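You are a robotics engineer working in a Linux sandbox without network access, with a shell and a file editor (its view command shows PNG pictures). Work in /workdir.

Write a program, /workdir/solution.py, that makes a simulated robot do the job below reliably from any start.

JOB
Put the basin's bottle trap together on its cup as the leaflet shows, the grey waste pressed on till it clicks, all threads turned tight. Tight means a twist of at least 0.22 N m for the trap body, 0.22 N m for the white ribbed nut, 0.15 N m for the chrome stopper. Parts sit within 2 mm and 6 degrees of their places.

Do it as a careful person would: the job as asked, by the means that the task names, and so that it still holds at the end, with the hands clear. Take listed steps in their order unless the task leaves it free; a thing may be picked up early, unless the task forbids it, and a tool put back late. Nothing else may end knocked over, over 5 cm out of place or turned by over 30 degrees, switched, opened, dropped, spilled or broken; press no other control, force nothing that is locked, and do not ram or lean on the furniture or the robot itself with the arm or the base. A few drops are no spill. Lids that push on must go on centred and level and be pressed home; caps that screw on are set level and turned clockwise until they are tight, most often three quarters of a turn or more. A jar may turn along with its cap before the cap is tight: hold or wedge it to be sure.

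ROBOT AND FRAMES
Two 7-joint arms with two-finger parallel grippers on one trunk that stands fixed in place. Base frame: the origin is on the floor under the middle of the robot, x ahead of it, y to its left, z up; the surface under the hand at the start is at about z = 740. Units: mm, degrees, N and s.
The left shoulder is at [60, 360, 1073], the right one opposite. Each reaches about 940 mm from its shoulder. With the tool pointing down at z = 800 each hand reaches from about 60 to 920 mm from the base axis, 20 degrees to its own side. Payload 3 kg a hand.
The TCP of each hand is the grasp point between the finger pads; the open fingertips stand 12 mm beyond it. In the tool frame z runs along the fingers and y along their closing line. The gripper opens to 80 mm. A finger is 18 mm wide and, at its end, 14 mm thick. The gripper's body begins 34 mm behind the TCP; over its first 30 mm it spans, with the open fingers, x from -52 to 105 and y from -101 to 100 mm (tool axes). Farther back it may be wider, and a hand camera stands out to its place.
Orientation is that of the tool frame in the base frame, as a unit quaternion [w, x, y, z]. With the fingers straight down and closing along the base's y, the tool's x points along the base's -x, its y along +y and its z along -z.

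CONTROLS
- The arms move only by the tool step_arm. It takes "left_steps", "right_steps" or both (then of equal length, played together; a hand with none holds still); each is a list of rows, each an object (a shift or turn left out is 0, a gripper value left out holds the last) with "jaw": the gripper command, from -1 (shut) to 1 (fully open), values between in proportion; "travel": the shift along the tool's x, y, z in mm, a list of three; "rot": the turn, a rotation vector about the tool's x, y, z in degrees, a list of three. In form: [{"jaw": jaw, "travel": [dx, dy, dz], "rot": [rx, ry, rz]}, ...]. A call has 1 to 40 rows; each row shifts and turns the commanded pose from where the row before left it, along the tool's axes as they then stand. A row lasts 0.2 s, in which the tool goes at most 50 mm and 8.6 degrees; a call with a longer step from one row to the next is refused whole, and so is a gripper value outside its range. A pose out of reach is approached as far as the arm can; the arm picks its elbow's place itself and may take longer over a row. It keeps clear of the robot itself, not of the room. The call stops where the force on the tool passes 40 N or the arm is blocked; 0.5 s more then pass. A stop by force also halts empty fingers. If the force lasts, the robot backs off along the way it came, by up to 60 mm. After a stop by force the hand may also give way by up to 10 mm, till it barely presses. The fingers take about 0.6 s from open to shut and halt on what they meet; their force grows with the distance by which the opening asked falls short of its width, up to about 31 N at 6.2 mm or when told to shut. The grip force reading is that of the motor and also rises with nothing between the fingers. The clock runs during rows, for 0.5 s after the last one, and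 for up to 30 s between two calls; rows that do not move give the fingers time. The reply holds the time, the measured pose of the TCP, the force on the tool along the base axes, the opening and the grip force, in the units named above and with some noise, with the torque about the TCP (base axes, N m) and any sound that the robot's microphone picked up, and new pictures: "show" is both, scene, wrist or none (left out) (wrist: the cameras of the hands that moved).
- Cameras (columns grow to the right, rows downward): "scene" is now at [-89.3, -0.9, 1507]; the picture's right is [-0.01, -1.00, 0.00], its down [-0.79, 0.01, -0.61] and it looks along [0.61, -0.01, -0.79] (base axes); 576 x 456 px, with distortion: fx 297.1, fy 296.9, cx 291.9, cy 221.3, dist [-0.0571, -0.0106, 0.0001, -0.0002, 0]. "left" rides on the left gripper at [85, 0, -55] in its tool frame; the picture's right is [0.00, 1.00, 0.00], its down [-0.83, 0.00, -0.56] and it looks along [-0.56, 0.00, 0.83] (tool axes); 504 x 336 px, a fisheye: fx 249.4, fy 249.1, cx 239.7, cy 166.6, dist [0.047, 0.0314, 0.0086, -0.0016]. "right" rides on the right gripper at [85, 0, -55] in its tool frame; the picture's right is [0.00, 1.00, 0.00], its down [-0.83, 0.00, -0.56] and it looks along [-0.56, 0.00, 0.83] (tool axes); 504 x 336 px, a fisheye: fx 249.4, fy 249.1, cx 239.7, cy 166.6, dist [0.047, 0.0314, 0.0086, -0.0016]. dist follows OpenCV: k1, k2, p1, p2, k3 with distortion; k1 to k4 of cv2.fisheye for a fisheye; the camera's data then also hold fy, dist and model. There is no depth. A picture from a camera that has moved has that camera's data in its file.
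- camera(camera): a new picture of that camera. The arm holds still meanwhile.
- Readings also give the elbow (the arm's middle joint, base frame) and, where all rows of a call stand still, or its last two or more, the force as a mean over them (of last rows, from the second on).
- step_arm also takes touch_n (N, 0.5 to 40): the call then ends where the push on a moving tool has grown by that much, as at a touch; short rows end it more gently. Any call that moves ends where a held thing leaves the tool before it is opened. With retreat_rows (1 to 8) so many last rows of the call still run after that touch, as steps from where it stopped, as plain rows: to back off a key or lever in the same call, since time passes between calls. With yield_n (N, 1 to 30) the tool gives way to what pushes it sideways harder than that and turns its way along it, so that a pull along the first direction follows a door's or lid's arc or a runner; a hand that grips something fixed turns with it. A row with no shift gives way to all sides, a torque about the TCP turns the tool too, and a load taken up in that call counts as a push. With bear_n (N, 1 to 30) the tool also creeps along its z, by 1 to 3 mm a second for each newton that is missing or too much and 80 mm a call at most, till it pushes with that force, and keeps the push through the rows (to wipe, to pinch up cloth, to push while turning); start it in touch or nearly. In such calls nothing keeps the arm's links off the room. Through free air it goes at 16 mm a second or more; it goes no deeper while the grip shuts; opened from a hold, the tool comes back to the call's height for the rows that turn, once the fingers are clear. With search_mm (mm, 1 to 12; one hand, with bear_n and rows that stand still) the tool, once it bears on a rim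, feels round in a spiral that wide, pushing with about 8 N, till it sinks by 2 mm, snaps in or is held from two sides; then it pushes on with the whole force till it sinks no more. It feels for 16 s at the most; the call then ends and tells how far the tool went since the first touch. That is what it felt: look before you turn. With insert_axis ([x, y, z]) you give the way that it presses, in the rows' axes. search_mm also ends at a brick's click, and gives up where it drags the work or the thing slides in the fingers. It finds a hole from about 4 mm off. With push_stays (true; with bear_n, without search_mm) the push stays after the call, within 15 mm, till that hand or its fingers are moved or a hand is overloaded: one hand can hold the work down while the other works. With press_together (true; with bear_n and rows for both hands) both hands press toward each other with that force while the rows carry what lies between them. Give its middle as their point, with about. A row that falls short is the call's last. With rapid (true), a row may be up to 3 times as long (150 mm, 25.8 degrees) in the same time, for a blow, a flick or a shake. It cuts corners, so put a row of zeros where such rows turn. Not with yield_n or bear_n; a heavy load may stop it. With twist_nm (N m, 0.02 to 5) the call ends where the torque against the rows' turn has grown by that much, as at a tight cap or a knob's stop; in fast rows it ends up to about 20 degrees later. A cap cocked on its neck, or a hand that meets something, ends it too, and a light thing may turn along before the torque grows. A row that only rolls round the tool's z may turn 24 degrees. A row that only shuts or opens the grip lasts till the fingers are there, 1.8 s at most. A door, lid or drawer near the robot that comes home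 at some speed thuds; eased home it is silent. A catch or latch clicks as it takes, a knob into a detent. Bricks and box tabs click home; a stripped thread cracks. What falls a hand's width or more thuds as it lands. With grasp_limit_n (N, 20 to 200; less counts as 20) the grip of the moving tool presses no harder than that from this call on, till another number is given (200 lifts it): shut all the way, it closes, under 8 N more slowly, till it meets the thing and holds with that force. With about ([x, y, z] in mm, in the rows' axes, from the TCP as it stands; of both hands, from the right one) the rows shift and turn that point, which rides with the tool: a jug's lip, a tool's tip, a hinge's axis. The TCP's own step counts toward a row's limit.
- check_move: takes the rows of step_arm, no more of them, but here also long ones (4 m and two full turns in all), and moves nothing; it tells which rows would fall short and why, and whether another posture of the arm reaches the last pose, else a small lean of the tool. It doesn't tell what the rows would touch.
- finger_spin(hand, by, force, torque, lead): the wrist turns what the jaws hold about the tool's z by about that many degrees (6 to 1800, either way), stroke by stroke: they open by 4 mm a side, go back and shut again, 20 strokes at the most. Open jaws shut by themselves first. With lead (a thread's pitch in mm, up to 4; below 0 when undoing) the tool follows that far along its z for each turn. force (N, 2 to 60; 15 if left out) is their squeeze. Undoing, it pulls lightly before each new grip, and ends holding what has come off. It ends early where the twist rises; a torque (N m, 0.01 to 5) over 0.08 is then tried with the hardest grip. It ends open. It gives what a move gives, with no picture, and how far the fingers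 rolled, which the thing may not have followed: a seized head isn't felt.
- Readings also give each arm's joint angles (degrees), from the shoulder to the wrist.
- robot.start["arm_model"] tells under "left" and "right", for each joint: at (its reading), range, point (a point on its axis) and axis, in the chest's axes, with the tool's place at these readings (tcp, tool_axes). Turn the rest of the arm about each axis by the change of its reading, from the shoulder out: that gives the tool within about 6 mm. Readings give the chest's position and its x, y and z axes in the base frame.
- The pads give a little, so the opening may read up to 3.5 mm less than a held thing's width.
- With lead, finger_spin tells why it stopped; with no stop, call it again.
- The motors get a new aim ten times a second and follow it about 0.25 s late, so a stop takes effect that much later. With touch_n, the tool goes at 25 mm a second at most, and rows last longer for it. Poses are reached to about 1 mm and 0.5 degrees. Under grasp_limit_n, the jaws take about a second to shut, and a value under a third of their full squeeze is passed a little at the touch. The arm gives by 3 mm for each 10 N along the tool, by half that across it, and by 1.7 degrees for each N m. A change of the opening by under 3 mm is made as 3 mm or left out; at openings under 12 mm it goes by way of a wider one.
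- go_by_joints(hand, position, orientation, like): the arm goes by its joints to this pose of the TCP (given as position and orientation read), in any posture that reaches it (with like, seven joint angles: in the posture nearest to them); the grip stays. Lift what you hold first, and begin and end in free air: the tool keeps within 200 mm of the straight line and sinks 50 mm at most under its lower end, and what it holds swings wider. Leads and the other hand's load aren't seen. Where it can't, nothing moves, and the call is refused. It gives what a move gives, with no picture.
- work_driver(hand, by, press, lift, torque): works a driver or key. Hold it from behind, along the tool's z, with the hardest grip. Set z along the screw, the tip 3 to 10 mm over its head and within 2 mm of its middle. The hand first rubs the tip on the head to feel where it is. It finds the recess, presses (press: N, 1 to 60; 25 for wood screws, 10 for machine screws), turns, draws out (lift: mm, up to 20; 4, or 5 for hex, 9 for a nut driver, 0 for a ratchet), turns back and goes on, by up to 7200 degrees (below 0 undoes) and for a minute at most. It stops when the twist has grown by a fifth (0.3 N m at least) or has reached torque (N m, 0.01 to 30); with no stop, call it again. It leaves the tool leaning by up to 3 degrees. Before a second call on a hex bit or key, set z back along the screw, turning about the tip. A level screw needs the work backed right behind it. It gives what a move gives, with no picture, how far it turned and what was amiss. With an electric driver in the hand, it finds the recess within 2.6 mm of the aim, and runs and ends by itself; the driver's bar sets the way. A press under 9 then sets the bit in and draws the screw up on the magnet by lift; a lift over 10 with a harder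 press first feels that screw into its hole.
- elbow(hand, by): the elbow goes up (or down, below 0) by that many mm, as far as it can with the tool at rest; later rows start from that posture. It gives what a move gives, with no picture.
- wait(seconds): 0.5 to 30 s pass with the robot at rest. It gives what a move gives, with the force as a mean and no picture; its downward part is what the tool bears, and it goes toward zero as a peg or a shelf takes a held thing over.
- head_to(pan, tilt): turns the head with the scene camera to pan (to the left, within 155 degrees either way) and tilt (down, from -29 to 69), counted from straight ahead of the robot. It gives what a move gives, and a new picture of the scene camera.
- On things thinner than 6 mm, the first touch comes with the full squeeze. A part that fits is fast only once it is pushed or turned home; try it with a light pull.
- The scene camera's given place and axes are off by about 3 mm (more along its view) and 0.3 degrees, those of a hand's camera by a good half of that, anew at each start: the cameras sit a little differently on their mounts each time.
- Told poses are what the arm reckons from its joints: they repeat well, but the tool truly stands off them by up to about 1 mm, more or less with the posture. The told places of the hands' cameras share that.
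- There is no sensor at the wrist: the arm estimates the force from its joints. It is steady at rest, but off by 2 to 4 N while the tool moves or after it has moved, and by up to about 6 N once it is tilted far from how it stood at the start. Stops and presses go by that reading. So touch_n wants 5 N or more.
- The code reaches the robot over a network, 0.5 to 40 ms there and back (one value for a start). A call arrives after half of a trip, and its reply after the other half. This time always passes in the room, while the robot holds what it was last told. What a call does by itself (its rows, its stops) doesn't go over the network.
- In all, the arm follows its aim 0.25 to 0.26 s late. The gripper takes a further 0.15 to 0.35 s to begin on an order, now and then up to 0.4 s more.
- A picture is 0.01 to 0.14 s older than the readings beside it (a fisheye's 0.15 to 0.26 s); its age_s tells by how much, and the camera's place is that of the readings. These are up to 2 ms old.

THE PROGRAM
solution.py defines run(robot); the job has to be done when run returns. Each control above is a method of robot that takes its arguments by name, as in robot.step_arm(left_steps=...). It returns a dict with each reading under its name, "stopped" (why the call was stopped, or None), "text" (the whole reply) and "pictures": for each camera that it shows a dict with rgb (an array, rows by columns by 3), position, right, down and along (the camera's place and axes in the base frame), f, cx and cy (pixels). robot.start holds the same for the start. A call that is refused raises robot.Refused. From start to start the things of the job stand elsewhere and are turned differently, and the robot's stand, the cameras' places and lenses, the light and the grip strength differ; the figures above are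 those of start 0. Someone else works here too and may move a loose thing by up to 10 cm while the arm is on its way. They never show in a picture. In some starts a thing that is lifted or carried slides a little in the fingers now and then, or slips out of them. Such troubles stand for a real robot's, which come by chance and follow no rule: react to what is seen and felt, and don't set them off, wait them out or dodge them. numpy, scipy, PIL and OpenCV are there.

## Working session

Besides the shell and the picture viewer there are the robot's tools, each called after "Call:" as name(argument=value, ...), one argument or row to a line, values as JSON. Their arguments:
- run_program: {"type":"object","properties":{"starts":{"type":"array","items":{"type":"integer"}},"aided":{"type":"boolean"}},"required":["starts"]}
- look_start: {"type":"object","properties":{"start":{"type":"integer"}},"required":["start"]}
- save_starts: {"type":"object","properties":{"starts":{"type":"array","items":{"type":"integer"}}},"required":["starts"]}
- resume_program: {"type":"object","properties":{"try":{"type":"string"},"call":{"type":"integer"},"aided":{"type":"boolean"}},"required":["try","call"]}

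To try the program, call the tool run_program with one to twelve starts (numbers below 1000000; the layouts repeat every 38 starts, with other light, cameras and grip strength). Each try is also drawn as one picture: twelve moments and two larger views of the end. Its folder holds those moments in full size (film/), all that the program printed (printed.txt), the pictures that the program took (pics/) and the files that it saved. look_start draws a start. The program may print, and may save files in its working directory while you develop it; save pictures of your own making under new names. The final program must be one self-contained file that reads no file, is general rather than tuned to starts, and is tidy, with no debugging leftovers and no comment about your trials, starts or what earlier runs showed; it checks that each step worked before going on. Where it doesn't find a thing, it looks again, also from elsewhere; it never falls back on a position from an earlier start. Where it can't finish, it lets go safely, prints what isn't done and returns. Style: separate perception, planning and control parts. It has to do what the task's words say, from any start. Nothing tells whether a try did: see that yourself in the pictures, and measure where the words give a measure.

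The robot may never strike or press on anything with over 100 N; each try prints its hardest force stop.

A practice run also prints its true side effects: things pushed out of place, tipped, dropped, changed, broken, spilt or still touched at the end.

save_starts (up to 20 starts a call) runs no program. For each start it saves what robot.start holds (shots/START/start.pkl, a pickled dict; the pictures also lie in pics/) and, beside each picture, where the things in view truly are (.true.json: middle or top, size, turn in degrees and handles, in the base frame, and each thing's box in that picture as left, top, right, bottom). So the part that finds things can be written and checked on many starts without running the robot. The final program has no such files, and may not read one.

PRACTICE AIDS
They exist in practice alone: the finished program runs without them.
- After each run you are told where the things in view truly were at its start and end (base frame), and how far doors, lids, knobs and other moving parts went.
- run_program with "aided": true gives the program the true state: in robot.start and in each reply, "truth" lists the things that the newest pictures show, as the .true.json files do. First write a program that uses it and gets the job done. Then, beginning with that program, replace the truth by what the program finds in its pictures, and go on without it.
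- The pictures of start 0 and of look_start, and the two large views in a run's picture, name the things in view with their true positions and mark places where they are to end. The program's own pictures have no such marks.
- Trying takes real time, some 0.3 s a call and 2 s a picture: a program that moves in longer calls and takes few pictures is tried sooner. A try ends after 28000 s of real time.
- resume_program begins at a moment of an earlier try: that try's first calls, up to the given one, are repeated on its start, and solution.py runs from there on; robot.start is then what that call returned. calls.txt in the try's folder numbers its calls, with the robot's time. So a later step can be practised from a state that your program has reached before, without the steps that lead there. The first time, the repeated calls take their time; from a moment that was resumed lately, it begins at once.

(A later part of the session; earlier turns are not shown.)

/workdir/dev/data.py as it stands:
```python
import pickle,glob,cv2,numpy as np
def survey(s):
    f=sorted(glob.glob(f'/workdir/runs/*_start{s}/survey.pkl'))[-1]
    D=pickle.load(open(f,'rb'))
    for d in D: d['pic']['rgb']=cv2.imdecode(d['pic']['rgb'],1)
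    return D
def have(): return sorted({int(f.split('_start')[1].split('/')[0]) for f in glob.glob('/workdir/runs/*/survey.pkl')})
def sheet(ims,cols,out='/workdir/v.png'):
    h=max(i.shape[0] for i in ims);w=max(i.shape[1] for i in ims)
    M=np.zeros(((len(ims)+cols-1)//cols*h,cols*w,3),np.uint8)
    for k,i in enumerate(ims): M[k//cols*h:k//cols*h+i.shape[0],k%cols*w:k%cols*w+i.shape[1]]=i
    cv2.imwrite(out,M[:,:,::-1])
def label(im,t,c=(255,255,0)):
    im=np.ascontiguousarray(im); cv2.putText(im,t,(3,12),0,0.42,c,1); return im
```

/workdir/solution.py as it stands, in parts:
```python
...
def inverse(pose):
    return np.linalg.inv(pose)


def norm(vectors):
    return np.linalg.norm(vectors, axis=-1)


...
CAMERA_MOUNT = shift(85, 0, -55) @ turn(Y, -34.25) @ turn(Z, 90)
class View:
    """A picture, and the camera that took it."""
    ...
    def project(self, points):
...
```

Call:
run_program(
  starts=[14,15,16,17,18,19,20,21,23,24,25],
  aided=true,
)

```text
start 14: the program ran to its end; ended at 100 s after 62 calls; force stops 0; side effects: none; picture: runs/036_start14/film.png
truly, at the start (base frame, mm): trap cup middle [508.0, -118.0, 776.0], turned 56.0 degrees; red seal middle [531.0, 80.0, 760.0], turned -93.0 degrees; chrome pipe middle [641.0, -72.0, 796.0], turned -96.0 degrees; blue washer middle [473.0, -352.0, 754.0], turned 107.0 degrees; black gasket middle [652.0, -336.0, 761.0], turned -93.0 degrees; chrome strainer middle [691.0, -230.0, 756.0], turned 53.0 degrees; trap body middle [465.0, 216.0, 772.0], turned -135.0 degrees; white ribbed nut middle [471.0, -27.0, 761.0], turned -63.0 degrees; grey waste middle [601.0, -192.0, 775.0], turned -63.0 degrees; chrome stopper middle [736.0, 156.0, 762.0], turned 101.0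 degrees; trap parts board middle [594.0, -73.0, 749.0], turned -93.0 degrees
truly, at the end (base frame, mm): trap cup middle [508.0, -118.0, 776.0], turned 56.0 degrees; red seal middle [531.0, 80.0, 760.0], turned -93.0 degrees; chrome pipe middle [641.0, -72.0, 796.0], turned -96.0 degrees; blue washer middle [473.0, -352.0, 754.0], turned 107.0 degrees; black gasket middle [652.0, -336.0, 761.0], turned -93.0 degrees; chrome strainer middle [691.0, -230.0, 756.0], turned 53.0 degrees; trap body middle [465.0, 216.0, 772.0], turned -135.0 degrees; white ribbed nut middle [471.0, -27.0, 761.0], turned -63.0 degrees; grey waste middle [601.0, -192.0, 775.0], turned -63.0 degrees; chrome stopper middle [736.0, 156.0, 762.0], turned 101.0 degrees; trap parts board middle [594.0, -73.0, 749.0], turned -93.0 degrees; trap leaflet middle [909.0, -189.0, 873.0], turned -85.0 degrees
wall 575.0
pictures 31 time 100.1

start 15: the program ran to its end; ended at 103 s after 62 calls; force stops 0; side effects: none; picture: runs/036_start15/film.png
truly, at the start (base frame, mm): trap cup middle [473.0, -108.0, 776.0], turned -100.0 degrees; red seal middle [482.0, 114.0, 760.0], turned -95.0 degrees; chrome pipe middle [410.0, -20.0, 796.0], turned -52.0 degrees; blue washer middle [398.0, -181.0, 754.0], turned 23.0 degrees; black gasket middle [582.0, -307.0, 761.0], turned -95.0 degrees; chrome strainer middle [690.0, -85.0, 747.0], turned -75.0 degrees; trap body middle [716.0, 122.0, 770.0], turned -71.0 degrees; white ribbed nut middle [400.0, 158.0, 757.0], turned 25.0 degrees; grey waste middle [402.0, -356.0, 775.0], turned 178.0 degrees; chrome stopper middle [542.0, 89.0, 762.0], turned 103.0 degrees; trap parts board middle [537.0, -41.0, 749.0], turned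 -95.0 degrees
truly, at the end (base frame, mm): trap cup middle [473.0, -108.0, 776.0], turned -100.0 degrees; red seal middle [482.0, 114.0, 760.0], turned -95.0 degrees; chrome pipe middle [410.0, -20.0, 796.0], turned -52.0 degrees; blue washer middle [398.0, -181.0, 754.0], turned 23.0 degrees; black gasket middle [582.0, -307.0, 761.0], turned -95.0 degrees; chrome strainer middle [690.0, -85.0, 747.0], turned -75.0 degrees; trap body middle [716.0, 122.0, 770.0], turned -71.0 degrees; white ribbed nut middle [400.0, 158.0, 757.0], turned 25.0 degrees; grey waste middle [402.0, -356.0, 775.0], turned 178.0 degrees; chrome stopper middle [542.0, 89.0, 762.0], turned 103.0 degrees; trap parts board middle [537.0, -41.0, 749.0], turned -95.0 degrees
wall 620.0
pictures 31 time 102.6

start 16: the program ran to its end; ended at 103 s after 62 calls; force stops 0; side effects: none; picture: runs/036_start16/film.png
truly, at the start (base frame, mm): trap cup middle [667.0, 2.0, 776.0], turned 153.0 degrees; red seal middle [593.0, 211.0, 760.0], turned -80.0 degrees; chrome pipe middle [872.0, 9.0, 786.0], turned 47.0 degrees; blue washer middle [573.0, 80.0, 754.0], turned -71.0 degrees; black gasket middle [802.0, -168.0, 761.0], turned -80.0 degrees; chrome strainer middle [616.0, 435.0, 746.0], turned 12.0 degrees; trap body middle [830.0, 163.0, 772.0], turned 10.0 degrees; white ribbed nut middle [698.0, 305.0, 761.0], turned -178.0 degrees; grey waste middle [550.0, -46.0, 770.0], turned -76.0 degrees; chrome stopper middle [856.0, -250.0, 752.0], turned 32.0 degrees; trap parts board middle [688.0, 76.0, 749.0], turned -80.0 degrees
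truly, at the end (base frame, mm): trap cup middle [667.0, 2.0, 776.0], turned 153.0 degrees; red seal middle [593.0, 211.0, 760.0], turned -80.0 degrees; chrome pipe middle [872.0, 9.0, 786.0], turned 47.0 degrees; blue washer middle [573.0, 80.0, 754.0], turned -71.0 degrees; black gasket middle [802.0, -168.0, 761.0], turned -80.0 degrees; chrome strainer middle [616.0, 435.0, 746.0], turned 12.0 degrees; trap body middle [830.0, 163.0, 772.0], turned 10.0 degrees; white ribbed nut middle [698.0, 305.0, 761.0], turned -178.0 degrees; grey waste middle [550.0, -46.0, 770.0], turned -76.0 degrees; chrome stopper middle [856.0, -250.0, 752.0], turned 32.0 degrees; trap parts board middle [688.0, 76.0, 749.0], turned -80.0 degrees
wall 560.0
pictures 31 time 102.6

start 17: the program ran to its end; ended at 107 s after 64 calls; force stops 0; side effects: none; picture: runs/036_start17/film.png
truly, at the start (base frame, mm): trap cup middle [534.0, -106.0, 776.0], turned 65.0 degrees; red seal middle [534.0, 40.0, 760.0], turned -87.0 degrees; chrome pipe middle [609.0, -247.0, 796.0], turned -121.0 degrees; blue washer middle [764.0, -172.0, 751.0], turned 71.0 degrees; black gasket middle [693.0, -363.0, 761.0], turned -87.0 degrees; chrome strainer middle [617.0, 21.0, 756.0], turned -17.0 degrees; trap body middle [642.0, 131.0, 775.0], turned 112.0 degrees; white ribbed nut middle [592.0, 228.0, 760.0], turned -139.0 degrees; grey waste middle [681.0, -288.0, 775.0], turned 112.0 degrees; chrome stopper middle [457.0, -238.0, 752.0], turned -31.0 degrees; trap parts board middle [611.0, -107.0, 749.0], turned -87.0 degrees
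truly, at the end (base frame, mm): trap cup middle [534.0, -106.0, 776.0], turned 65.0 degrees; red seal middle [534.0, 40.0, 760.0], turned -87.0 degrees; chrome pipe middle [609.0, -247.0, 796.0], turned -121.0 degrees; blue washer middle [764.0, -172.0, 751.0], turned 71.0 degrees; black gasket middle [693.0, -363.0, 761.0], turned -87.0 degrees; chrome strainer middle [617.0, 21.0, 756.0], turned -17.0 degrees; trap body middle [642.0, 131.0, 775.0], turned 112.0 degrees; white ribbed nut middle [592.0, 228.0, 760.0], turned -139.0 degrees; grey waste middle [681.0, -288.0, 775.0], turned 112.0 degrees; chrome stopper middle [457.0, -238.0, 752.0], turned -31.0 degrees; trap parts board middle [611.0, -107.0, 749.0], turned -87.0 degrees; trap leaflet middle [983.0, -166.0, 873.0], turned -92.0 degrees
wall 550.0
pictures 31 time 107.2

start 18: the program ran to its end; ended at 98 s after 64 calls; force stops 0; side effects: none; picture: runs/036_start18/film.png
truly, at the start (base frame, mm): trap cup middle [630.0, 103.0, 776.0], turned -154.0 degrees; red seal middle [537.0, 177.0, 760.0], turned -90.0 degrees; chrome pipe middle [731.0, -165.0, 796.0], turned 159.0 degrees; blue washer middle [686.0, -68.0, 754.0], turned 12.0 degrees; black gasket middle [677.0, -233.0, 761.0], turned -90.0 degrees; chrome strainer middle [627.0, 191.0, 756.0], turned 51.0 degrees; trap body middle [527.0, 348.0, 774.0], turned 152.0 degrees; white ribbed nut middle [487.0, 49.0, 761.0], turned -69.0 degrees; grey waste middle [524.0, -203.0, 775.0], turned 89.0 degrees; chrome stopper middle [729.0, 274.0, 762.0], turned -37.0 degrees; trap parts board middle [607.0, 27.0, 749.0], turned -90.0 degrees
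truly, at the end (base frame, mm): trap cup middle [630.0, 103.0, 776.0], turned -154.0 degrees; red seal middle [537.0, 177.0, 760.0], turned -90.0 degrees; chrome pipe middle [731.0, -165.0, 796.0], turned 159.0 degrees; blue washer middle [686.0, -68.0, 754.0], turned 12.0 degrees; black gasket middle [677.0, -233.0, 761.0], turned -90.0 degrees; chrome strainer middle [627.0, 191.0, 756.0], turned 51.0 degrees; trap body middle [527.0, 348.0, 774.0], turned 152.0 degrees; white ribbed nut middle [487.0, 49.0, 761.0], turned -69.0 degrees; grey waste middle [524.0, -203.0, 775.0], turned 89.0 degrees; chrome stopper middle [729.0, 274.0, 762.0], turned -37.0 degrees; trap parts board middle [607.0, 27.0, 749.0], turned -90.0 degrees; trap leaflet middle [906.0, -20.0, 873.0], turned -93.0 degrees
wall 565.0
pictures 31 time 97.7

start 19: the program ran to its end; ended at 106 s after 63 calls; force stops 0; side effects: none; picture: runs/036_start19/film.png
truly, at the start (base frame, mm): trap cup middle [507.0, -123.0, 776.0], turned -65.0 degrees; red seal middle [500.0, 5.0, 760.0], turned -101.0 degrees; chrome pipe middle [428.0, -410.0, 796.0], turned -110.0 degrees; blue washer middle [389.0, -465.0, 754.0], turned 130.0 degrees; black gasket middle [560.0, -424.0, 761.0], turned -101.0 degrees; chrome strainer middle [618.0, 51.0, 756.0], turned 163.0 degrees; trap body middle [678.0, -208.0, 771.0], turned -69.0 degrees; white ribbed nut middle [418.0, 48.0, 757.0], turned -51.0 degrees; grey waste middle [501.0, -294.0, 775.0], turned 167.0 degrees; chrome stopper middle [421.0, -169.0, 762.0], turned -117.0 degrees; trap parts board middle [541.0, -156.0, 749.0], turned -101.0 degrees; trap leaflet middle [906.0, -260.0, 873.0], turned -119.0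 degrees
truly, at the end (base frame, mm): trap cup middle [507.0, -123.0, 776.0], turned -65.0 degrees; red seal middle [500.0, 5.0, 760.0], turned -101.0 degrees; chrome pipe middle [428.0, -410.0, 796.0], turned -110.0 degrees; blue washer middle [389.0, -465.0, 754.0], turned 130.0 degrees; black gasket middle [560.0, -424.0, 761.0], turned -101.0 degrees; chrome strainer middle [618.0, 51.0, 756.0], turned 163.0 degrees; trap body middle [678.0, -208.0, 771.0], turned -69.0 degrees; white ribbed nut middle [418.0, 48.0, 757.0], turned -51.0 degrees; grey waste middle [501.0, -294.0, 775.0], turned 167.0 degrees; chrome stopper middle [421.0, -169.0, 762.0], turned -117.0 degrees; trap parts board middle [541.0, -156.0, 749.0], turned -101.0 degrees; trap leaflet middle [906.0, -260.0, 873.0], turned -119.0 degrees
wall 535.0
pictures 31 time 105.6

start 20: the program ran to its end; ended at 105 s after 62 calls; force stops 0; side effects: none; picture: runs/036_start20/film.png
truly, at the start (base frame, mm): trap cup middle [533.0, 176.0, 776.0], turned -92.0 degrees; red seal middle [512.0, 268.0, 760.0], turned -75.0 degrees; chrome pipe middle [633.0, 35.0, 796.0], turned -72.0 degrees; blue washer middle [722.0, -36.0, 754.0], turned -166.0 degrees; black gasket middle [752.0, -92.0, 761.0], turned -75.0 degrees; chrome strainer middle [662.0, 244.0, 756.0], turned 34.0 degrees; trap body middle [659.0, 369.0, 775.0], turned -9.0 degrees; white ribbed nut middle [411.0, 342.0, 759.0], turned 150.0 degrees; grey waste middle [610.0, -173.0, 775.0], turned 110.0 degrees; chrome stopper middle [760.0, 194.0, 755.0], turned 90.0 degrees; trap parts board middle [618.0, 141.0, 749.0], turned -75.0 degrees
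truly, at the end (base frame, mm): trap cup middle [533.0, 176.0, 776.0], turned -92.0 degrees; red seal middle [512.0, 268.0, 760.0], turned -75.0 degrees; chrome pipe middle [633.0, 35.0, 796.0], turned -72.0 degrees; blue washer middle [722.0, -36.0, 754.0], turned -166.0 degrees; black gasket middle [752.0, -92.0, 761.0], turned -75.0 degrees; chrome strainer middle [662.0, 244.0, 756.0], turned 34.0 degrees; trap body middle [659.0, 369.0, 775.0], turned -9.0 degrees; white ribbed nut middle [411.0, 342.0, 759.0], turned 150.0 degrees; grey waste middle [610.0, -173.0, 775.0], turned 110.0 degrees; chrome stopper middle [760.0, 194.0, 755.0], turned 90.0 degrees; trap parts board middle [618.0, 141.0, 749.0], turned -75.0 degrees
wall 565.0
pictures 31 time 105.2

start 21: the program ran to its end; ended at 104 s after 62 calls; force stops 0; side effects: none; picture: runs/036_start21/film.png
truly, at the start (base frame, mm): trap cup middle [528.0, -206.0, 776.0], turned 53.0 degrees; red seal middle [567.0, -15.0, 760.0], turned -103.0 degrees; chrome pipe middle [759.0, -197.0, 786.0], turned 71.0 degrees; blue washer middle [455.0, -62.0, 744.0], turned -63.0 degrees; black gasket middle [613.0, -445.0, 761.0], turned -103.0 degrees; chrome strainer middle [686.0, -112.0, 756.0], turned -36.0 degrees; trap body middle [771.0, 100.0, 774.0], turned 34.0 degrees; white ribbed nut middle [581.0, 178.0, 758.0], turned -43.0 degrees; grey waste middle [707.0, -466.0, 765.0], turned 120.0 degrees; chrome stopper middle [595.0, -344.0, 762.0], turned 80.0 degrees; trap parts board middle [602.0, -176.0, 749.0], turned -103.0 degrees
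truly, at the end (base frame, mm): trap cup middle [528.0, -206.0, 776.0], turned 53.0 degrees; red seal middle [567.0, -15.0, 760.0], turned -103.0 degrees; chrome pipe middle [759.0, -197.0, 786.0], turned 71.0 degrees; blue washer middle [455.0, -62.0, 744.0], turned -63.0 degrees; black gasket middle [613.0, -445.0, 761.0], turned -103.0 degrees; chrome strainer middle [686.0, -112.0, 756.0], turned -36.0 degrees; trap body middle [771.0, 100.0, 774.0], turned 34.0 degrees; white ribbed nut middle [581.0, 178.0, 758.0], turned -43.0 degrees; grey waste middle [707.0, -466.0, 765.0], turned 120.0 degrees; chrome stopper middle [595.0, -344.0, 762.0], turned 80.0 degrees; trap parts board middle [602.0, -176.0, 749.0], turned -103.0 degrees
wall 565.0
pictures 31 time 103.6

start 23: the program ran to its end; ended at 101 s after 62 calls; force stops 0; side effects: none; picture: runs/036_start23/film.png
truly, at the start (base frame, mm): trap cup middle [545.0, -149.0, 776.0], turned -144.0 degrees; red seal middle [533.0, 41.0, 760.0], turned -103.0 degrees; chrome pipe middle [693.0, -63.0, 796.0], turned 80.0 degrees; blue washer middle [393.0, -256.0, 754.0], turned 132.0 degrees; black gasket middle [581.0, -390.0, 761.0], turned -103.0 degrees; chrome strainer middle [623.0, -2.0, 756.0], turned 33.0 degrees; trap body middle [458.0, -88.0, 775.0], turned 3.0 degrees; white ribbed nut middle [501.0, 141.0, 761.0], turned 179.0 degrees; grey waste middle [753.0, -278.0, 761.0], turned 58.0 degrees; chrome stopper middle [445.0, -175.0, 762.0], turned -149.0 degrees; trap parts board middle [569.0, -121.0, 749.0], turned -103.0 degrees
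truly, at the end (base frame, mm): trap cup middle [545.0, -149.0, 776.0], turned -144.0 degrees; red seal middle [533.0, 41.0, 760.0], turned -103.0 degrees; chrome pipe middle [693.0, -63.0, 796.0], turned 80.0 degrees; blue washer middle [393.0, -256.0, 754.0], turned 132.0 degrees; black gasket middle [581.0, -390.0, 761.0], turned -103.0 degrees; chrome strainer middle [623.0, -2.0, 756.0], turned 33.0 degrees; trap body middle [458.0, -88.0, 775.0], turned 3.0 degrees; white ribbed nut middle [501.0, 141.0, 761.0], turned 179.0 degrees; grey waste middle [753.0, -278.0, 761.0], turned 58.0 degrees; chrome stopper middle [445.0, -175.0, 762.0], turned -149.0 degrees; trap parts board middle [569.0, -121.0, 749.0], turned -103.0 degrees; trap leaflet middle [901.0, -275.0, 873.0], turned -98.0 degrees
wall 545.0
pictures 31 time 101.2

start 24: the program ran to its end; ended at 93 s after 58 calls; force stops 0; side effects: none; picture: runs/036_start24/film.png
truly, at the start (base frame, mm): trap cup middle [610.0, -205.0, 776.0], turned 16.0 degrees; red seal middle [632.0, -46.0, 760.0], turned -101.0 degrees; chrome pipe middle [513.0, -189.0, 786.0], turned -130.0 degrees; blue washer middle [828.0, -187.0, 751.0], turned 175.0 degrees; black gasket middle [690.0, -475.0, 761.0], turned -101.0 degrees; chrome strainer middle [550.0, -109.0, 756.0], turned 84.0 degrees; trap body middle [783.0, 114.0, 771.0], turned -76.0 degrees; white ribbed nut middle [568.0, 33.0, 759.0], turned -39.0 degrees; grey waste middle [805.0, -362.0, 765.0], turned 165.0 degrees; chrome stopper middle [732.0, -147.0, 762.0], turned 106.0 degrees; trap parts board middle [672.0, -206.0, 749.0], turned -101.0 degrees
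truly, at the end (base frame, mm): trap cup middle [610.0, -205.0, 776.0], turned 16.0 degrees; red seal middle [632.0, -46.0, 760.0], turned -101.0 degrees; chrome pipe middle [513.0, -189.0, 786.0], turned -130.0 degrees; blue washer middle [828.0, -187.0, 751.0], turned 175.0 degrees; black gasket middle [690.0, -475.0, 761.0], turned -101.0 degrees; chrome strainer middle [550.0, -109.0, 756.0], turned 84.0 degrees; trap body middle [783.0, 114.0, 771.0], turned -76.0 degrees; white ribbed nut middle [568.0, 33.0, 759.0], turned -39.0 degrees; grey waste middle [805.0, -362.0, 765.0], turned 165.0 degrees; chrome stopper middle [732.0, -147.0, 762.0], turned 106.0 degrees; trap parts board middle [672.0, -206.0, 749.0], turned -101.0 degrees
wall 560.0
no overview left 90
no overview left -30
pictures 29 time 93.2

start 25: the program ran to its end; ended at 100 s after 64 calls; force stops 0; side effects: none; picture: runs/036_start25/film.png
truly, at the start (base frame, mm): trap cup middle [526.0, -16.0, 776.0], turned -59.0 degrees; red seal middle [461.0, 151.0, 760.0], turned -95.0 degrees; chrome pipe middle [559.0, -108.0, 796.0], turned 139.0 degrees; blue washer middle [370.0, -36.0, 753.0], turned 171.0 degrees; black gasket middle [565.0, -269.0, 761.0], turned -95.0 degrees; chrome strainer middle [570.0, 135.0, 756.0], turned 42.0 degrees; trap body middle [580.0, 289.0, 775.0], turned -71.0 degrees; white ribbed nut middle [415.0, 329.0, 758.0], turned 54.0 degrees; grey waste middle [629.0, -118.0, 775.0], turned 167.0 degrees; chrome stopper middle [672.0, -19.0, 752.0], turned -106.0 degrees; trap parts board middle [518.0, -4.0, 749.0], turned -95.0 degrees; trap leaflet middle [875.0, 70.0, 873.0], turned -105.0 degrees
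truly, at the end (base frame, mm): trap cup middle [526.0, -16.0, 776.0], turned -59.0 degrees; red seal middle [461.0, 151.0, 760.0], turned -95.0 degrees; chrome pipe middle [559.0, -108.0, 796.0], turned 139.0 degrees; blue washer middle [370.0, -36.0, 753.0], turned 171.0 degrees; black gasket middle [565.0, -269.0, 761.0], turned -95.0 degrees; chrome strainer middle [570.0, 135.0, 756.0], turned 42.0 degrees; trap body middle [580.0, 289.0, 775.0], turned -71.0 degrees; white ribbed nut middle [415.0, 329.0, 758.0], turned 54.0 degrees; grey waste middle [629.0, -118.0, 775.0], turned 167.0 degrees; chrome stopper middle [672.0, -19.0, 752.0], turned -106.0 degrees; trap parts board middle [518.0, -4.0, 749.0], turned -95.0 degrees; trap leaflet middle [875.0, 70.0, 873.0], turned -105.0 degrees
wall 555.0
pictures 31 time 99.5
```

Call:
run_program(
  starts=[26,27,28,29,30,31,33,34,35,37],
  aided=true,
)

```text
start 26: the program ran to its end; ended at 114 s after 68 calls; force stops 0; side effects: none; picture: runs/037_start26/film.png
truly, at the start (base frame, mm): trap cup middle [460.0, 0.0, 776.0], turned 30.0 degrees; red seal middle [484.0, 212.0, 760.0], turned -87.0 degrees; chrome pipe middle [590.0, 222.0, 796.0], turned -102.0 degrees; blue washer middle [712.0, -42.0, 753.0], turned -35.0 degrees; black gasket middle [645.0, -190.0, 761.0], turned -87.0 degrees; chrome strainer middle [410.0, 293.0, 756.0], turned 161.0 degrees; trap body middle [728.0, 180.0, 767.0], turned 69.0 degrees; white ribbed nut middle [412.0, 383.0, 758.0], turned -116.0 degrees; grey waste middle [486.0, -339.0, 761.0], turned -37.0 degrees; chrome stopper middle [701.0, 303.0, 752.0], turned 65.0 degrees; trap parts board middle [561.0, 66.0, 749.0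], turned -87.0 degrees; trap leaflet middle [942.0, 143.0, 873.0], turned -89.0 degrees
truly, at the end (base frame, mm): trap cup middle [460.0, 0.0, 776.0], turned 30.0 degrees; red seal middle [484.0, 212.0, 760.0], turned -87.0 degrees; chrome pipe middle [590.0, 222.0, 796.0], turned -102.0 degrees; blue washer middle [712.0, -42.0, 753.0], turned -35.0 degrees; black gasket middle [645.0, -190.0, 761.0], turned -87.0 degrees; chrome strainer middle [410.0, 293.0, 756.0], turned 161.0 degrees; trap body middle [728.0, 180.0, 767.0], turned 69.0 degrees; white ribbed nut middle [412.0, 383.0, 758.0], turned -116.0 degrees; grey waste middle [486.0, -339.0, 761.0], turned -37.0 degrees; chrome stopper middle [701.0, 303.0, 752.0], turned 65.0 degrees; trap parts board middle [561.0, 66.0, 749.0], turned -87.0 degrees
wall 550.0
pictures 33 time 114.4

start 27: the program ran to its end; ended at 105 s after 64 calls; force stops 0; side effects: none; picture: runs/037_start27/film.png
truly, at the start (base frame, mm): trap cup middle [677.0, 186.0, 776.0], turned -86.0 degrees; red seal middle [595.0, 231.0, 760.0], turned -78.0 degrees; chrome pipe middle [736.0, 209.0, 796.0], turned 22.0 degrees; blue washer middle [726.0, -66.0, 754.0], turned 148.0 degrees; black gasket middle [818.0, -140.0, 761.0], turned -78.0 degrees; chrome strainer middle [563.0, 119.0, 756.0], turned -98.0 degrees; trap body middle [754.0, 392.0, 774.0], turned -76.0 degrees; white ribbed nut middle [816.0, 249.0, 758.0], turned 53.0 degrees; grey waste middle [558.0, -42.0, 769.0], turned 38.0 degrees; chrome stopper middle [618.0, -174.0, 762.0], turned 82.0 degrees; trap parts board middle [695.0, 99.0, 749.0], turned -78.0 degrees
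truly, at the end (base frame, mm): trap cup middle [677.0, 186.0, 776.0], turned -86.0 degrees; red seal middle [595.0, 231.0, 760.0], turned -78.0 degrees; chrome pipe middle [736.0, 209.0, 796.0], turned 22.0 degrees; blue washer middle [726.0, -66.0, 754.0], turned 148.0 degrees; black gasket middle [818.0, -140.0, 761.0], turned -78.0 degrees; chrome strainer middle [563.0, 119.0, 756.0], turned -98.0 degrees; trap body middle [754.0, 392.0, 774.0], turned -76.0 degrees; white ribbed nut middle [816.0, 249.0, 758.0], turned 53.0 degrees; grey waste middle [558.0, -42.0, 769.0], turned 38.0 degrees; chrome stopper middle [618.0, -174.0, 762.0], turned 82.0 degrees; trap parts board middle [695.0, 99.0, 749.0], turned -78.0 degrees
wall 550.0
no overview right -30
pictures 30 time 105.0

start 28: the program ran to its end; ended at 104 s after 62 calls; force stops 0; side effects: none; picture: runs/037_start28/film.png
truly, at the start (base frame, mm): trap cup middle [691.0, 126.0, 776.0], turned 42.0 degrees; red seal middle [605.0, 204.0, 760.0], turned -82.0 degrees; chrome pipe middle [535.0, 37.0, 786.0], turned 100.0 degrees; blue washer middle [604.0, -174.0, 754.0], turned 158.0 degrees; black gasket middle [802.0, -182.0, 761.0], turned -82.0 degrees; chrome strainer middle [640.0, 397.0, 753.0], turned 20.0 degrees; trap body middle [824.0, 298.0, 767.0], turned -88.0 degrees; white ribbed nut middle [556.0, 340.0, 761.0], turned -116.0 degrees; grey waste middle [701.0, -48.0, 775.0], turned -101.0 degrees; chrome stopper middle [847.0, 138.0, 752.0], turned 17.0 degrees; trap parts board middle [696.0, 66.0, 749.0], turned -82.0 degrees
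truly, at the end (base frame, mm): trap cup middle [691.0, 126.0, 776.0], turned 42.0 degrees; red seal middle [605.0, 204.0, 760.0], turned -82.0 degrees; chrome pipe middle [535.0, 37.0, 786.0], turned 100.0 degrees; blue washer middle [604.0, -174.0, 754.0], turned 158.0 degrees; black gasket middle [802.0, -182.0, 761.0], turned -82.0 degrees; chrome strainer middle [640.0, 397.0, 753.0], turned 20.0 degrees; trap body middle [824.0, 298.0, 767.0], turned -88.0 degrees; white ribbed nut middle [556.0, 340.0, 761.0], turned -116.0 degrees; grey waste middle [701.0, -48.0, 775.0], turned -101.0 degrees; chrome stopper middle [847.0, 138.0, 752.0], turned 17.0 degrees; trap parts board middle [696.0, 66.0, 749.0], turned -82.0 degrees; trap leaflet middle [1052.0, 23.0, 873.0], turned -84.0 degrees
wall 565.0
pictures 31 time 104.4

start 29: the program ran to its end; ended at 101 s after 62 calls; force stops 0; side effects: none; picture: runs/037_start29/film.png
truly, at the start (base frame, mm): trap cup middle [554.0, -83.0, 776.0], turned 10.0 degrees; red seal middle [505.0, 129.0, 760.0], turned -87.0 degrees; chrome pipe middle [621.0, -79.0, 796.0], turned 14.0 degrees; blue washer middle [428.0, -2.0, 750.0], turned -158.0 degrees; black gasket middle [664.0, -274.0, 761.0], turned -87.0 degrees; chrome strainer middle [637.0, 53.0, 756.0], turned -174.0 degrees; trap body middle [656.0, 260.0, 775.0], turned 180.0 degrees; white ribbed nut middle [439.0, 263.0, 761.0], turned -42.0 degrees; grey waste middle [528.0, -247.0, 775.0], turned -51.0 degrees; chrome stopper middle [712.0, 184.0, 762.0], turned -31.0 degrees; trap parts board middle [582.0, -18.0, 749.0], turned -87.0 degrees
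truly, at the end (base frame, mm): trap cup middle [539.0, -17.0, 776.0], turned 8.0 degrees; red seal middle [505.0, 129.0, 760.0], turned -87.0 degrees; chrome pipe middle [621.0, -79.0, 796.0], turned 14.0 degrees; blue washer middle [428.0, -2.0, 750.0], turned -158.0 degrees; black gasket middle [664.0, -274.0, 761.0], turned -87.0 degrees; chrome strainer middle [637.0, 53.0, 756.0], turned -174.0 degrees; trap body middle [656.0, 260.0, 775.0], turned 180.0 degrees; white ribbed nut middle [439.0, 263.0, 761.0], turned -42.0 degrees; grey waste middle [528.0, -247.0, 775.0], turned -51.0 degrees; chrome stopper middle [712.0, 184.0, 762.0], turned -31.0 degrees; trap parts board middle [582.0, -18.0, 749.0], turned -87.0 degrees; trap leaflet middle [902.0, 46.0, 873.0], turned -77.0 degrees
wall 535.0
pictures 31 time 101.4

start 30: the program ran to its end; ended at 99 s after 63 calls; force stops 0; side effects: none; picture: runs/037_start30/film.png
truly, at the start (base frame, mm): trap cup middle [600.0, -63.0, 776.0], turned 49.0 degrees; red seal middle [570.0, 160.0, 760.0], turned -84.0 degrees; chrome pipe middle [790.0, -166.0, 796.0], turned -26.0 degrees; blue washer middle [566.0, -167.0, 754.0], turned 45.0 degrees; black gasket middle [754.0, -232.0, 761.0], turned -84.0 degrees; chrome strainer middle [702.0, 111.0, 756.0], turned -170.0 degrees; trap body middle [684.0, 255.0, 775.0], turned 64.0 degrees; white ribbed nut middle [516.0, 300.0, 761.0], turned -172.0 degrees; grey waste middle [618.0, -285.0, 775.0], turned 98.0 degrees; chrome stopper middle [531.0, 73.0, 762.0], turned -69.0 degrees; trap parts board middle [656.0, 19.0, 749.0], turned -84.0 degrees; trap leaflet middle [985.0, 132.0, 873.0], turned -64.0 degrees
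truly, at the end (base frame, mm): trap cup middle [600.0, -63.0, 776.0], turned 49.0 degrees; red seal middle [570.0, 160.0, 760.0], turned -84.0 degrees; chrome pipe middle [790.0, -166.0, 796.0], turned -26.0 degrees; blue washer middle [566.0, -167.0, 754.0], turned 45.0 degrees; black gasket middle [754.0, -232.0, 761.0], turned -84.0 degrees; chrome strainer middle [702.0, 111.0, 756.0], turned -170.0 degrees; trap body middle [684.0, 255.0, 775.0], turned 64.0 degrees; white ribbed nut middle [516.0, 300.0, 761.0], turned -172.0 degrees; grey waste middle [618.0, -285.0, 775.0], turned 98.0 degrees; chrome stopper middle [531.0, 73.0, 762.0], turned -69.0 degrees; trap parts board middle [656.0, 19.0, 749.0], turned -84.0 degrees; trap leaflet middle [985.0, 132.0, 873.0], turned -64.0 degrees
wall 597.5
pictures 31 time 99.1

start 31: the program ran to its end; ended at 98 s after 62 calls; force stops 0; side effects: none; picture: runs/037_start31/film.png
truly, at the start (base frame, mm): trap cup middle [618.0, 28.0, 776.0], turned 138.0 degrees; red seal middle [553.0, 143.0, 760.0], turned -87.0 degrees; chrome pipe middle [771.0, -111.0, 796.0], turned 73.0 degrees; blue washer middle [474.0, 15.0, 750.0], turned -123.0 degrees; black gasket middle [715.0, -259.0, 761.0], turned -87.0 degrees; chrome strainer middle [622.0, -153.0, 756.0], turned 101.0 degrees; trap body middle [647.0, 325.0, 774.0], turned -43.0 degrees; white ribbed nut middle [752.0, 97.0, 761.0], turned 0.0 degrees; grey waste middle [584.0, -305.0, 775.0], turned -167.0 degrees; chrome stopper middle [638.0, 124.0, 762.0], turned -160.0 degrees; trap parts board middle [631.0, -3.0, 749.0], turned -87.0 degrees
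truly, at the end (base frame, mm): trap cup middle [618.0, 28.0, 776.0], turned 138.0 degrees; red seal middle [553.0, 143.0, 760.0], turned -87.0 degrees; chrome pipe middle [771.0, -111.0, 796.0], turned 73.0 degrees; blue washer middle [474.0, 15.0, 750.0], turned -123.0 degrees; black gasket middle [715.0, -259.0, 761.0], turned -87.0 degrees; chrome strainer middle [622.0, -153.0, 756.0], turned 101.0 degrees; trap body middle [647.0, 325.0, 774.0], turned -43.0 degrees; white ribbed nut middle [752.0, 97.0, 761.0], turned 0.0 degrees; grey waste middle [584.0, -305.0, 775.0], turned -167.0 degrees; chrome stopper middle [638.0, 124.0, 762.0], turned -160.0 degrees; trap parts board middle [631.0, -3.0, 749.0], turned -87.0 degrees; trap leaflet middle [962.0, -31.0, 873.0], turned -92.0 degrees
wall 540.0
pictures 31 time 97.6

start 33: the program ran to its end; ended at 106 s after 62 calls; force stops 0; side effects: none; picture: runs/037_start33/film.png
truly, at the start (base frame, mm): trap cup middle [572.0, -36.0, 776.0], turned -54.0 degrees; red seal middle [505.0, 57.0, 760.0], turned -88.0 degrees; chrome pipe middle [671.0, -252.0, 796.0], turned 138.0 degrees; blue washer middle [541.0, -199.0, 754.0], turned -129.0 degrees; black gasket middle [662.0, -347.0, 761.0], turned -88.0 degrees; chrome strainer middle [710.0, 67.0, 756.0], turned -50.0 degrees; trap body middle [655.0, 169.0, 775.0], turned 68.0 degrees; white ribbed nut middle [516.0, 200.0, 761.0], turned -102.0 degrees; grey waste middle [530.0, -304.0, 775.0], turned -72.0 degrees; chrome stopper middle [425.0, -222.0, 755.0], turned 13.0 degrees; trap parts board middle [581.0, -90.0, 749.0], turned -88.0 degrees
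truly, at the end (base frame, mm): trap cup middle [572.0, -36.0, 776.0], turned -54.0 degrees; red seal middle [505.0, 57.0, 760.0], turned -88.0 degrees; chrome pipe middle [671.0, -252.0, 796.0], turned 138.0 degrees; blue washer middle [541.0, -199.0, 754.0], turned -129.0 degrees; black gasket middle [662.0, -347.0, 761.0], turned -88.0 degrees; chrome strainer middle [710.0, 67.0, 756.0], turned -50.0 degrees; trap body middle [655.0, 169.0, 775.0], turned 68.0 degrees; white ribbed nut middle [516.0, 200.0, 761.0], turned -102.0 degrees; grey waste middle [530.0, -304.0, 775.0], turned -72.0 degrees; chrome stopper middle [425.0, -222.0, 755.0], turned 13.0 degrees; trap parts board middle [581.0, -90.0, 749.0], turned -88.0 degrees; trap leaflet middle [920.0, -141.0, 873.0], turned -100.0 degrees
wall 530.0
pictures 31 time 105.7

start 34: the program ran to its end; ended at 101 s after 64 calls; force stops 0; side effects: none; picture: runs/037_start34/film.png
truly, at the start (base frame, mm): trap cup middle [435.0, 70.0, 776.0], turned 5.0 degrees; red seal middle [473.0, 160.0, 760.0], turned -90.0 degrees; chrome pipe middle [596.0, -153.0, 796.0], turned -166.0 degrees; blue washer middle [698.0, -282.0, 750.0], turned -68.0 degrees; black gasket middle [614.0, -249.0, 761.0], turned -90.0 degrees; chrome strainer middle [597.0, 216.0, 756.0], turned 168.0 degrees; trap body middle [473.0, 371.0, 768.0], turned -79.0 degrees; white ribbed nut middle [705.0, 134.0, 756.0], turned -169.0 degrees; grey waste middle [419.0, -1.0, 775.0], turned 88.0 degrees; chrome stopper middle [570.0, -98.0, 762.0], turned -95.0 degrees; trap parts board middle [543.0, 11.0, 749.0], turned -90.0 degrees; trap leaflet middle [911.0, 138.0, 873.0], turned -97.0 degrees
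truly, at the end (base frame, mm): trap cup middle [435.0, 70.0, 776.0], turned 5.0 degrees; red seal middle [473.0, 160.0, 760.0], turned -90.0 degrees; chrome pipe middle [596.0, -153.0, 796.0], turned -166.0 degrees; blue washer middle [698.0, -282.0, 750.0], turned -68.0 degrees; black gasket middle [614.0, -249.0, 761.0], turned -90.0 degrees; chrome strainer middle [597.0, 216.0, 756.0], turned 168.0 degrees; trap body middle [473.0, 371.0, 768.0], turned -79.0 degrees; white ribbed nut middle [705.0, 134.0, 756.0], turned -169.0 degrees; grey waste middle [463.0, -34.0, 775.0], turned 88.0 degrees; chrome stopper middle [570.0, -98.0, 762.0], turned -95.0 degrees; trap parts board middle [543.0, 11.0, 749.0], turned -90.0 degrees
wall 565.0
pictures 31 time 100.6

start 35: the program ran to its end; ended at 106 s after 63 calls; force stops 0; side effects: none; picture: runs/037_start35/film.png
truly, at the start (base frame, mm): trap cup middle [604.0, -28.0, 776.0], turned -98.0 degrees; red seal middle [613.0, 44.0, 760.0], turned -101.0 degrees; chrome pipe middle [814.0, -333.0, 756.0], turned 85.0 degrees; blue washer middle [775.0, -274.0, 751.0], turned -139.0 degrees; black gasket middle [673.0, -385.0, 761.0], turned -101.0 degrees; chrome strainer middle [594.0, 163.0, 756.0], turned -113.0 degrees; trap body middle [738.0, -174.0, 775.0], turned -4.0 degrees; white ribbed nut middle [629.0, 243.0, 757.0], turned 51.0 degrees; grey waste middle [481.0, -317.0, 775.0], turned 8.0 degrees; chrome stopper middle [552.0, -255.0, 762.0], turned -42.0 degrees; trap parts board middle [653.0, -117.0, 749.0], turned -101.0 degrees
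truly, at the end (base frame, mm): trap cup middle [604.0, -28.0, 776.0], turned -98.0 degrees; red seal middle [613.0, 44.0, 760.0], turned -101.0 degrees; chrome pipe middle [814.0, -333.0, 756.0], turned 85.0 degrees; blue washer middle [775.0, -274.0, 751.0], turned -139.0 degrees; black gasket middle [673.0, -385.0, 761.0], turned -101.0 degrees; chrome strainer middle [594.0, 163.0, 756.0], turned -113.0 degrees; trap body middle [738.0, -174.0, 775.0], turned -4.0 degrees; white ribbed nut middle [629.0, 243.0, 757.0], turned 51.0 degrees; grey waste middle [481.0, -317.0, 775.0], turned 8.0 degrees; chrome stopper middle [552.0, -255.0, 762.0], turned -42.0 degrees; trap parts board middle [653.0, -117.0, 749.0], turned -101.0 degrees; trap leaflet middle [1047.0, -117.0, 873.0], turned -113.0 degrees
wall 585.0
pictures 31 time 106.0

start 37: the program ran to its end; ended at 101 s after 62 calls; force stops 0; side effects: none; picture: runs/037_start37/film.png
truly, at the start (base frame, mm): trap cup middle [544.0, -227.0, 776.0], turned -15.0 degrees; red seal middle [571.0, -62.0, 760.0], turned -95.0 degrees; chrome pipe middle [608.0, -443.0, 796.0], turned -22.0 degrees; blue washer middle [692.0, -126.0, 754.0], turned -87.0 degrees; black gasket middle [672.0, -483.0, 761.0], turned -95.0 degrees; chrome strainer middle [795.0, -12.0, 753.0], turned 103.0 degrees; trap body middle [673.0, 37.0, 775.0], turned -49.0 degrees; white ribbed nut middle [481.0, -64.0, 756.0], turned -117.0 degrees; grey waste middle [445.0, -456.0, 770.0], turned 12.0 degrees; chrome stopper middle [633.0, -339.0, 762.0], turned 144.0 degrees; trap parts board middle [627.0, -218.0, 749.0], turned -95.0 degrees
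truly, at the end (base frame, mm): trap cup middle [578.0, -153.0, 776.0], turned -14.0 degrees; red seal middle [571.0, -62.0, 760.0], turned -95.0 degrees; chrome pipe middle [608.0, -443.0, 796.0], turned -22.0 degrees; blue washer middle [692.0, -126.0, 754.0], turned -87.0 degrees; chrome strainer middle [795.0, -12.0, 753.0], turned 103.0 degrees; trap body middle [673.0, 37.0, 775.0], turned -49.0 degrees; white ribbed nut middle [481.0, -64.0, 756.0], turned -117.0 degrees; grey waste middle [445.0, -456.0, 770.0], turned 12.0 degrees; trap parts board middle [627.0, -218.0, 749.0], turned -95.0 degrees; trap leaflet middle [935.0, -369.0, 873.0], turned -109.0 degrees
wall 555.0
no overview left -30
pictures 30 time 101.3
```

```bash
cd /workdir
python3 - <<'EOF'
import sys; sys.path.insert(0,'dev')
from data import *
ims=[]
for s in (0,22,8,14):
    D=survey(s)
    for d in [D[0],D[1],D[4]][:2 if s else 3]:
        im=d['pic']['rgb'][205:336,40:200]
        im=(255*(im/255.)**0.6).astype(np.uint8)
        ims.append(label(cv2.resize(im,None,fx=3.5,fy=3.5,interpolation=cv2.INTER_CUBIC),f"{s} {d['side']} {d['gap']}"))
sheet(ims,3)
EOF
```

```text
(no output)
```

View /workdir/v.png

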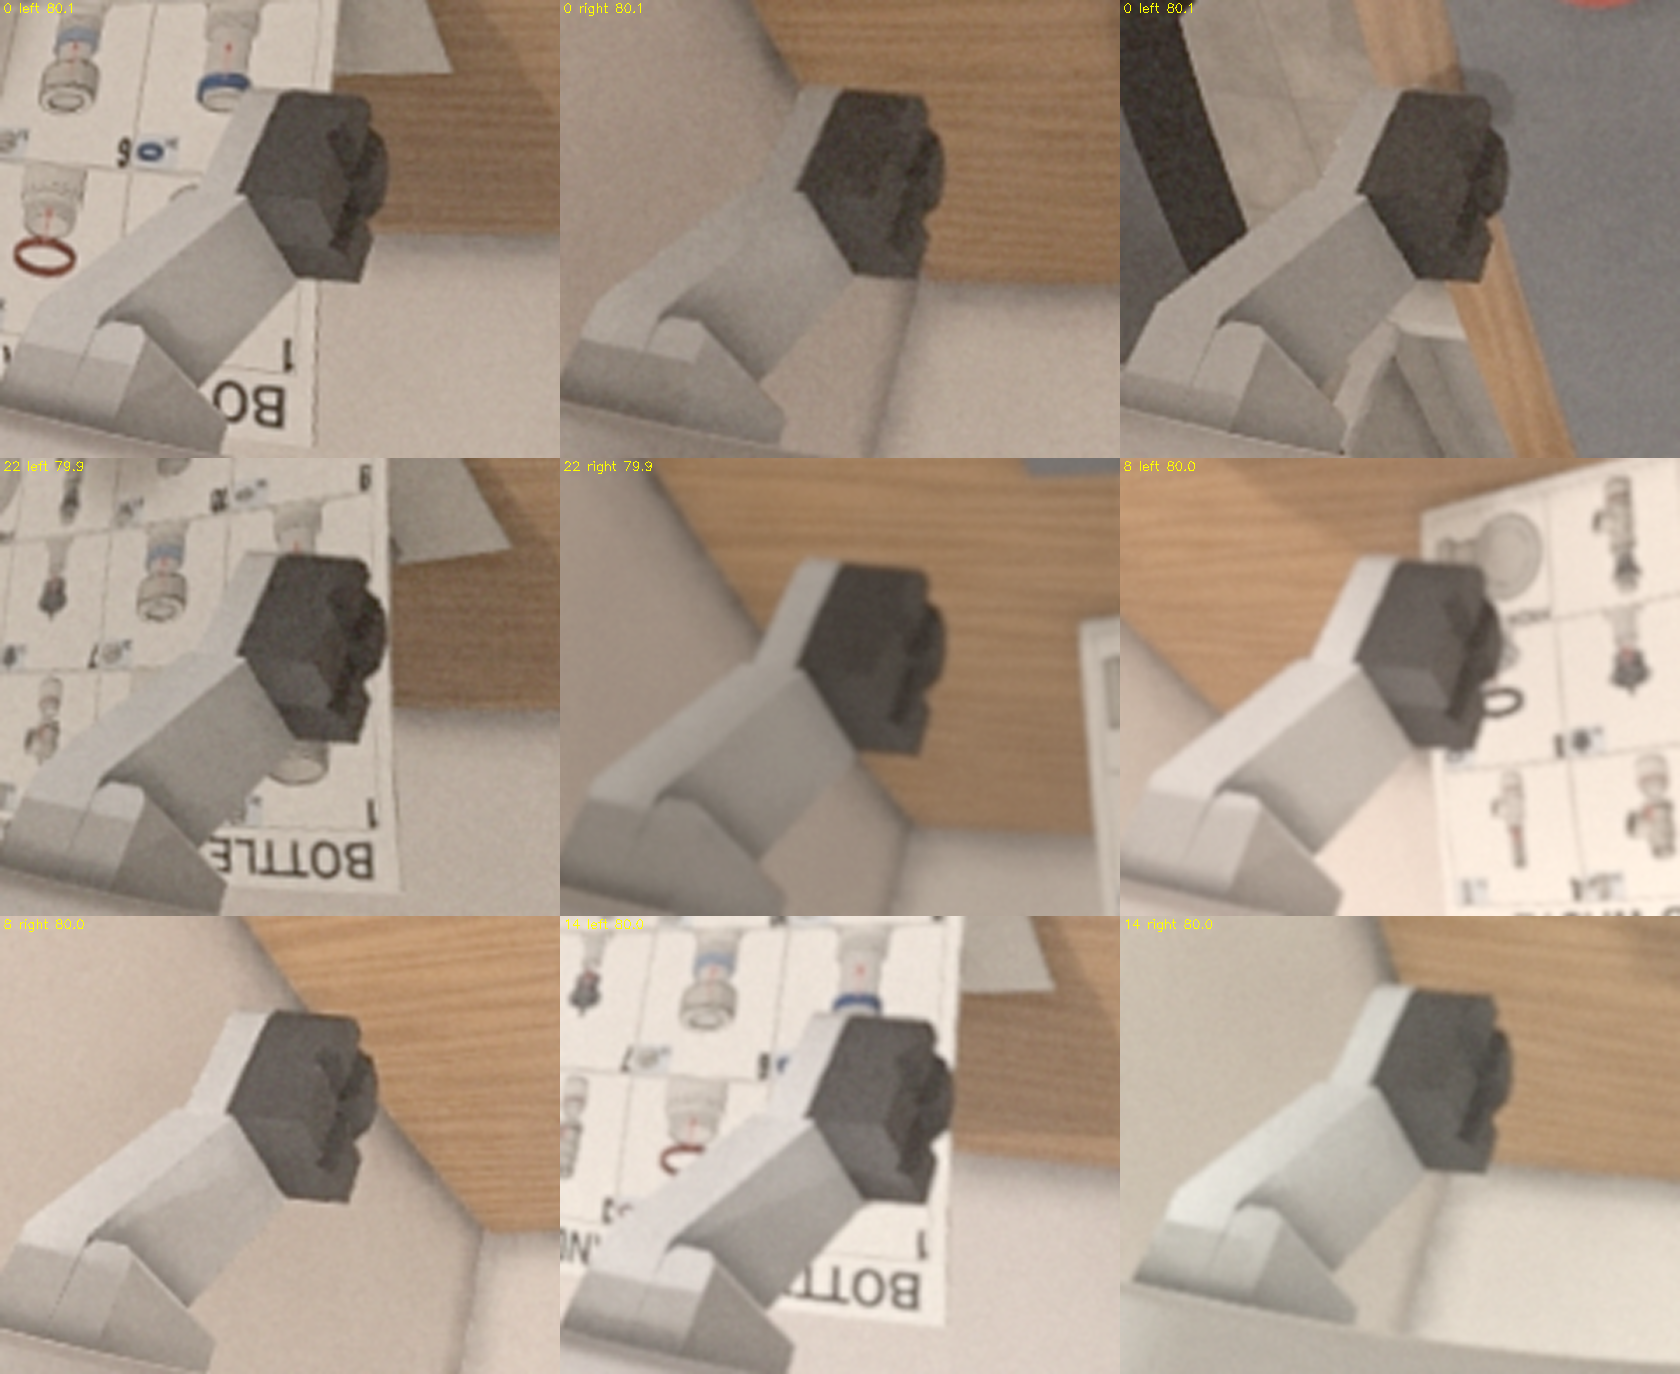

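```bash
cd /workdir; cat > /tmp/pad.py <<'EOF'
import sys,time,pickle; sys.path.insert(0,'dev')
exec(open('solution.py').read())
from data import *
# told mount in tool frame, per start
M={'left':[],'right':[]}
for s in range(38):
    D=survey(s)
    for side in M:
        ms=np.array([inverse(d['tool'])@View(d['pic']).camera for d in D if d['side']==side])
        e=inverse(CAMERA_MOUNT)@ms
        rv=Rotation.from_matrix(e[:,:3,:3]).as_rotvec(degrees=True)
        M[side].append(np.r_[ms[:,:3,3].mean(0)-[85,0,-55],rv.mean(0),ms[:,:3,3].std(0),rv.std(0)])
np.set_printoptions(precision=2,suppress=True,linewidth=200)
for side in M:
    m=np.array(M[side]); print(side); print(m[:6]); print('mean',m.mean(0)); print('std',m.std(0))
EOF
python3 /tmp/pad.py
```

```text
left
[[-0.19 -1.6   0.43  0.01 -0.    0.08  0.16  0.21  0.08  0.09  0.05  0.06]
 [-0.13 -1.63  0.47  0.03  0.02  0.02  0.16  0.15  0.17  0.04  0.05  0.03]
 [-0.09 -1.68  0.53  0.01  0.03 -0.04  0.18  0.18  0.17  0.04  0.04  0.05]
 [-0.13 -1.61  0.48 -0.03  0.    0.02  0.2   0.22  0.12  0.06  0.08  0.07]
 [-0.17 -1.7   0.46  0.    0.03 -0.06  0.14  0.2   0.15  0.05  0.04  0.07]
 [-0.19 -1.59  0.51 -0.01 -0.    0.04  0.11  0.19  0.14  0.05  0.03  0.04]]
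mean [-0.14 -1.63  0.49  0.02  0.   -0.    0.15  0.16  0.15  0.06  0.05  0.05]
std [0.04 0.05 0.05 0.03 0.04 0.04 0.03 0.03 0.03 0.02 0.02 0.01]
right
[[-0.42  0.46  0.25  0.1  -0.06  0.01  0.21  0.13  0.16  0.07  0.07  0.06]
 [-0.3   0.44  0.31 -0.01 -0.02  0.02  0.11  0.12  0.1   0.04  0.03  0.04]
 [-0.26  0.45  0.24  0.05  0.04 -0.07  0.11  0.13  0.13  0.04  0.05  0.06]
 [-0.46  0.52  0.15  0.11  0.02  0.05  0.16  0.21  0.16  0.06  0.06  0.07]
 [-0.48  0.48  0.23  0.11  0.03 -0.05  0.15  0.23  0.18  0.06  0.04  0.04]
 [-0.4   0.42  0.21  0.09 -0.01  0.04  0.12  0.17  0.15  0.04  0.05  0.04]]
mean [-0.38  0.45  0.28  0.04  0.   -0.    0.15  0.17  0.16  0.05  0.05  0.05]
std [0.13 0.05 0.1  0.04 0.04 0.04 0.02 0.03 0.03 0.02 0.02 0.01]
```

```bash
cd /workdir; cat > /tmp/pad.py <<'EOF'
import sys,time,pickle; sys.path.insert(0,'dev')
exec(open('solution.py').read())
from data import *
np.set_printoptions(precision=2,suppress=True,linewidth=200)
P=np.array([(8.5,2,9),(8.5,7.5,9),(8.5,7.5,-8),(-8.5,7.5,-8),(-8.5,1,-8)],float)
def segs(P,gap):
    pts=[];tan=[];idx=[]
    for sg in (1,-1):
        Q=(P+[0,gap/2,0])*[1,sg,1]
        for i in range(len(Q)-1):
            L=norm(Q[i+1]-Q[i]); n=max(int(L/1.5),3)
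            for t in np.linspace(0.2,0.8,n): pts.append(Q[i]+t*(Q[i+1]-Q[i])); tan.append(sg*(Q[i+1]-Q[i])/L); idx.append(i)
    return np.array(pts),np.array(tan),np.array(idx)
ims=[]
for s in (0,22,8):
    D=survey(s)
    for d in D[:2]:
        v=View(d['pic']); v.camera=CAMERA_MOUNT.copy()
        p,t,i=segs(P,d['gap']); px=v.project(p)
        im=cv2.resize((255*(v.rgb[215:305,80:400]/255.)**0.6).astype(np.uint8),None,fx=3,fy=3,interpolation=cv2.INTER_CUBIC)
        for q in px: cv2.circle(im,tuple(np.round((q-[80,215]+0.5)*3-0.5).astype(int)),1,(255,0,0),-1)
        ims.append(im)
sheet(ims,2)
EOF
python3 /tmp/pad.py
```

```text
(no output)
```

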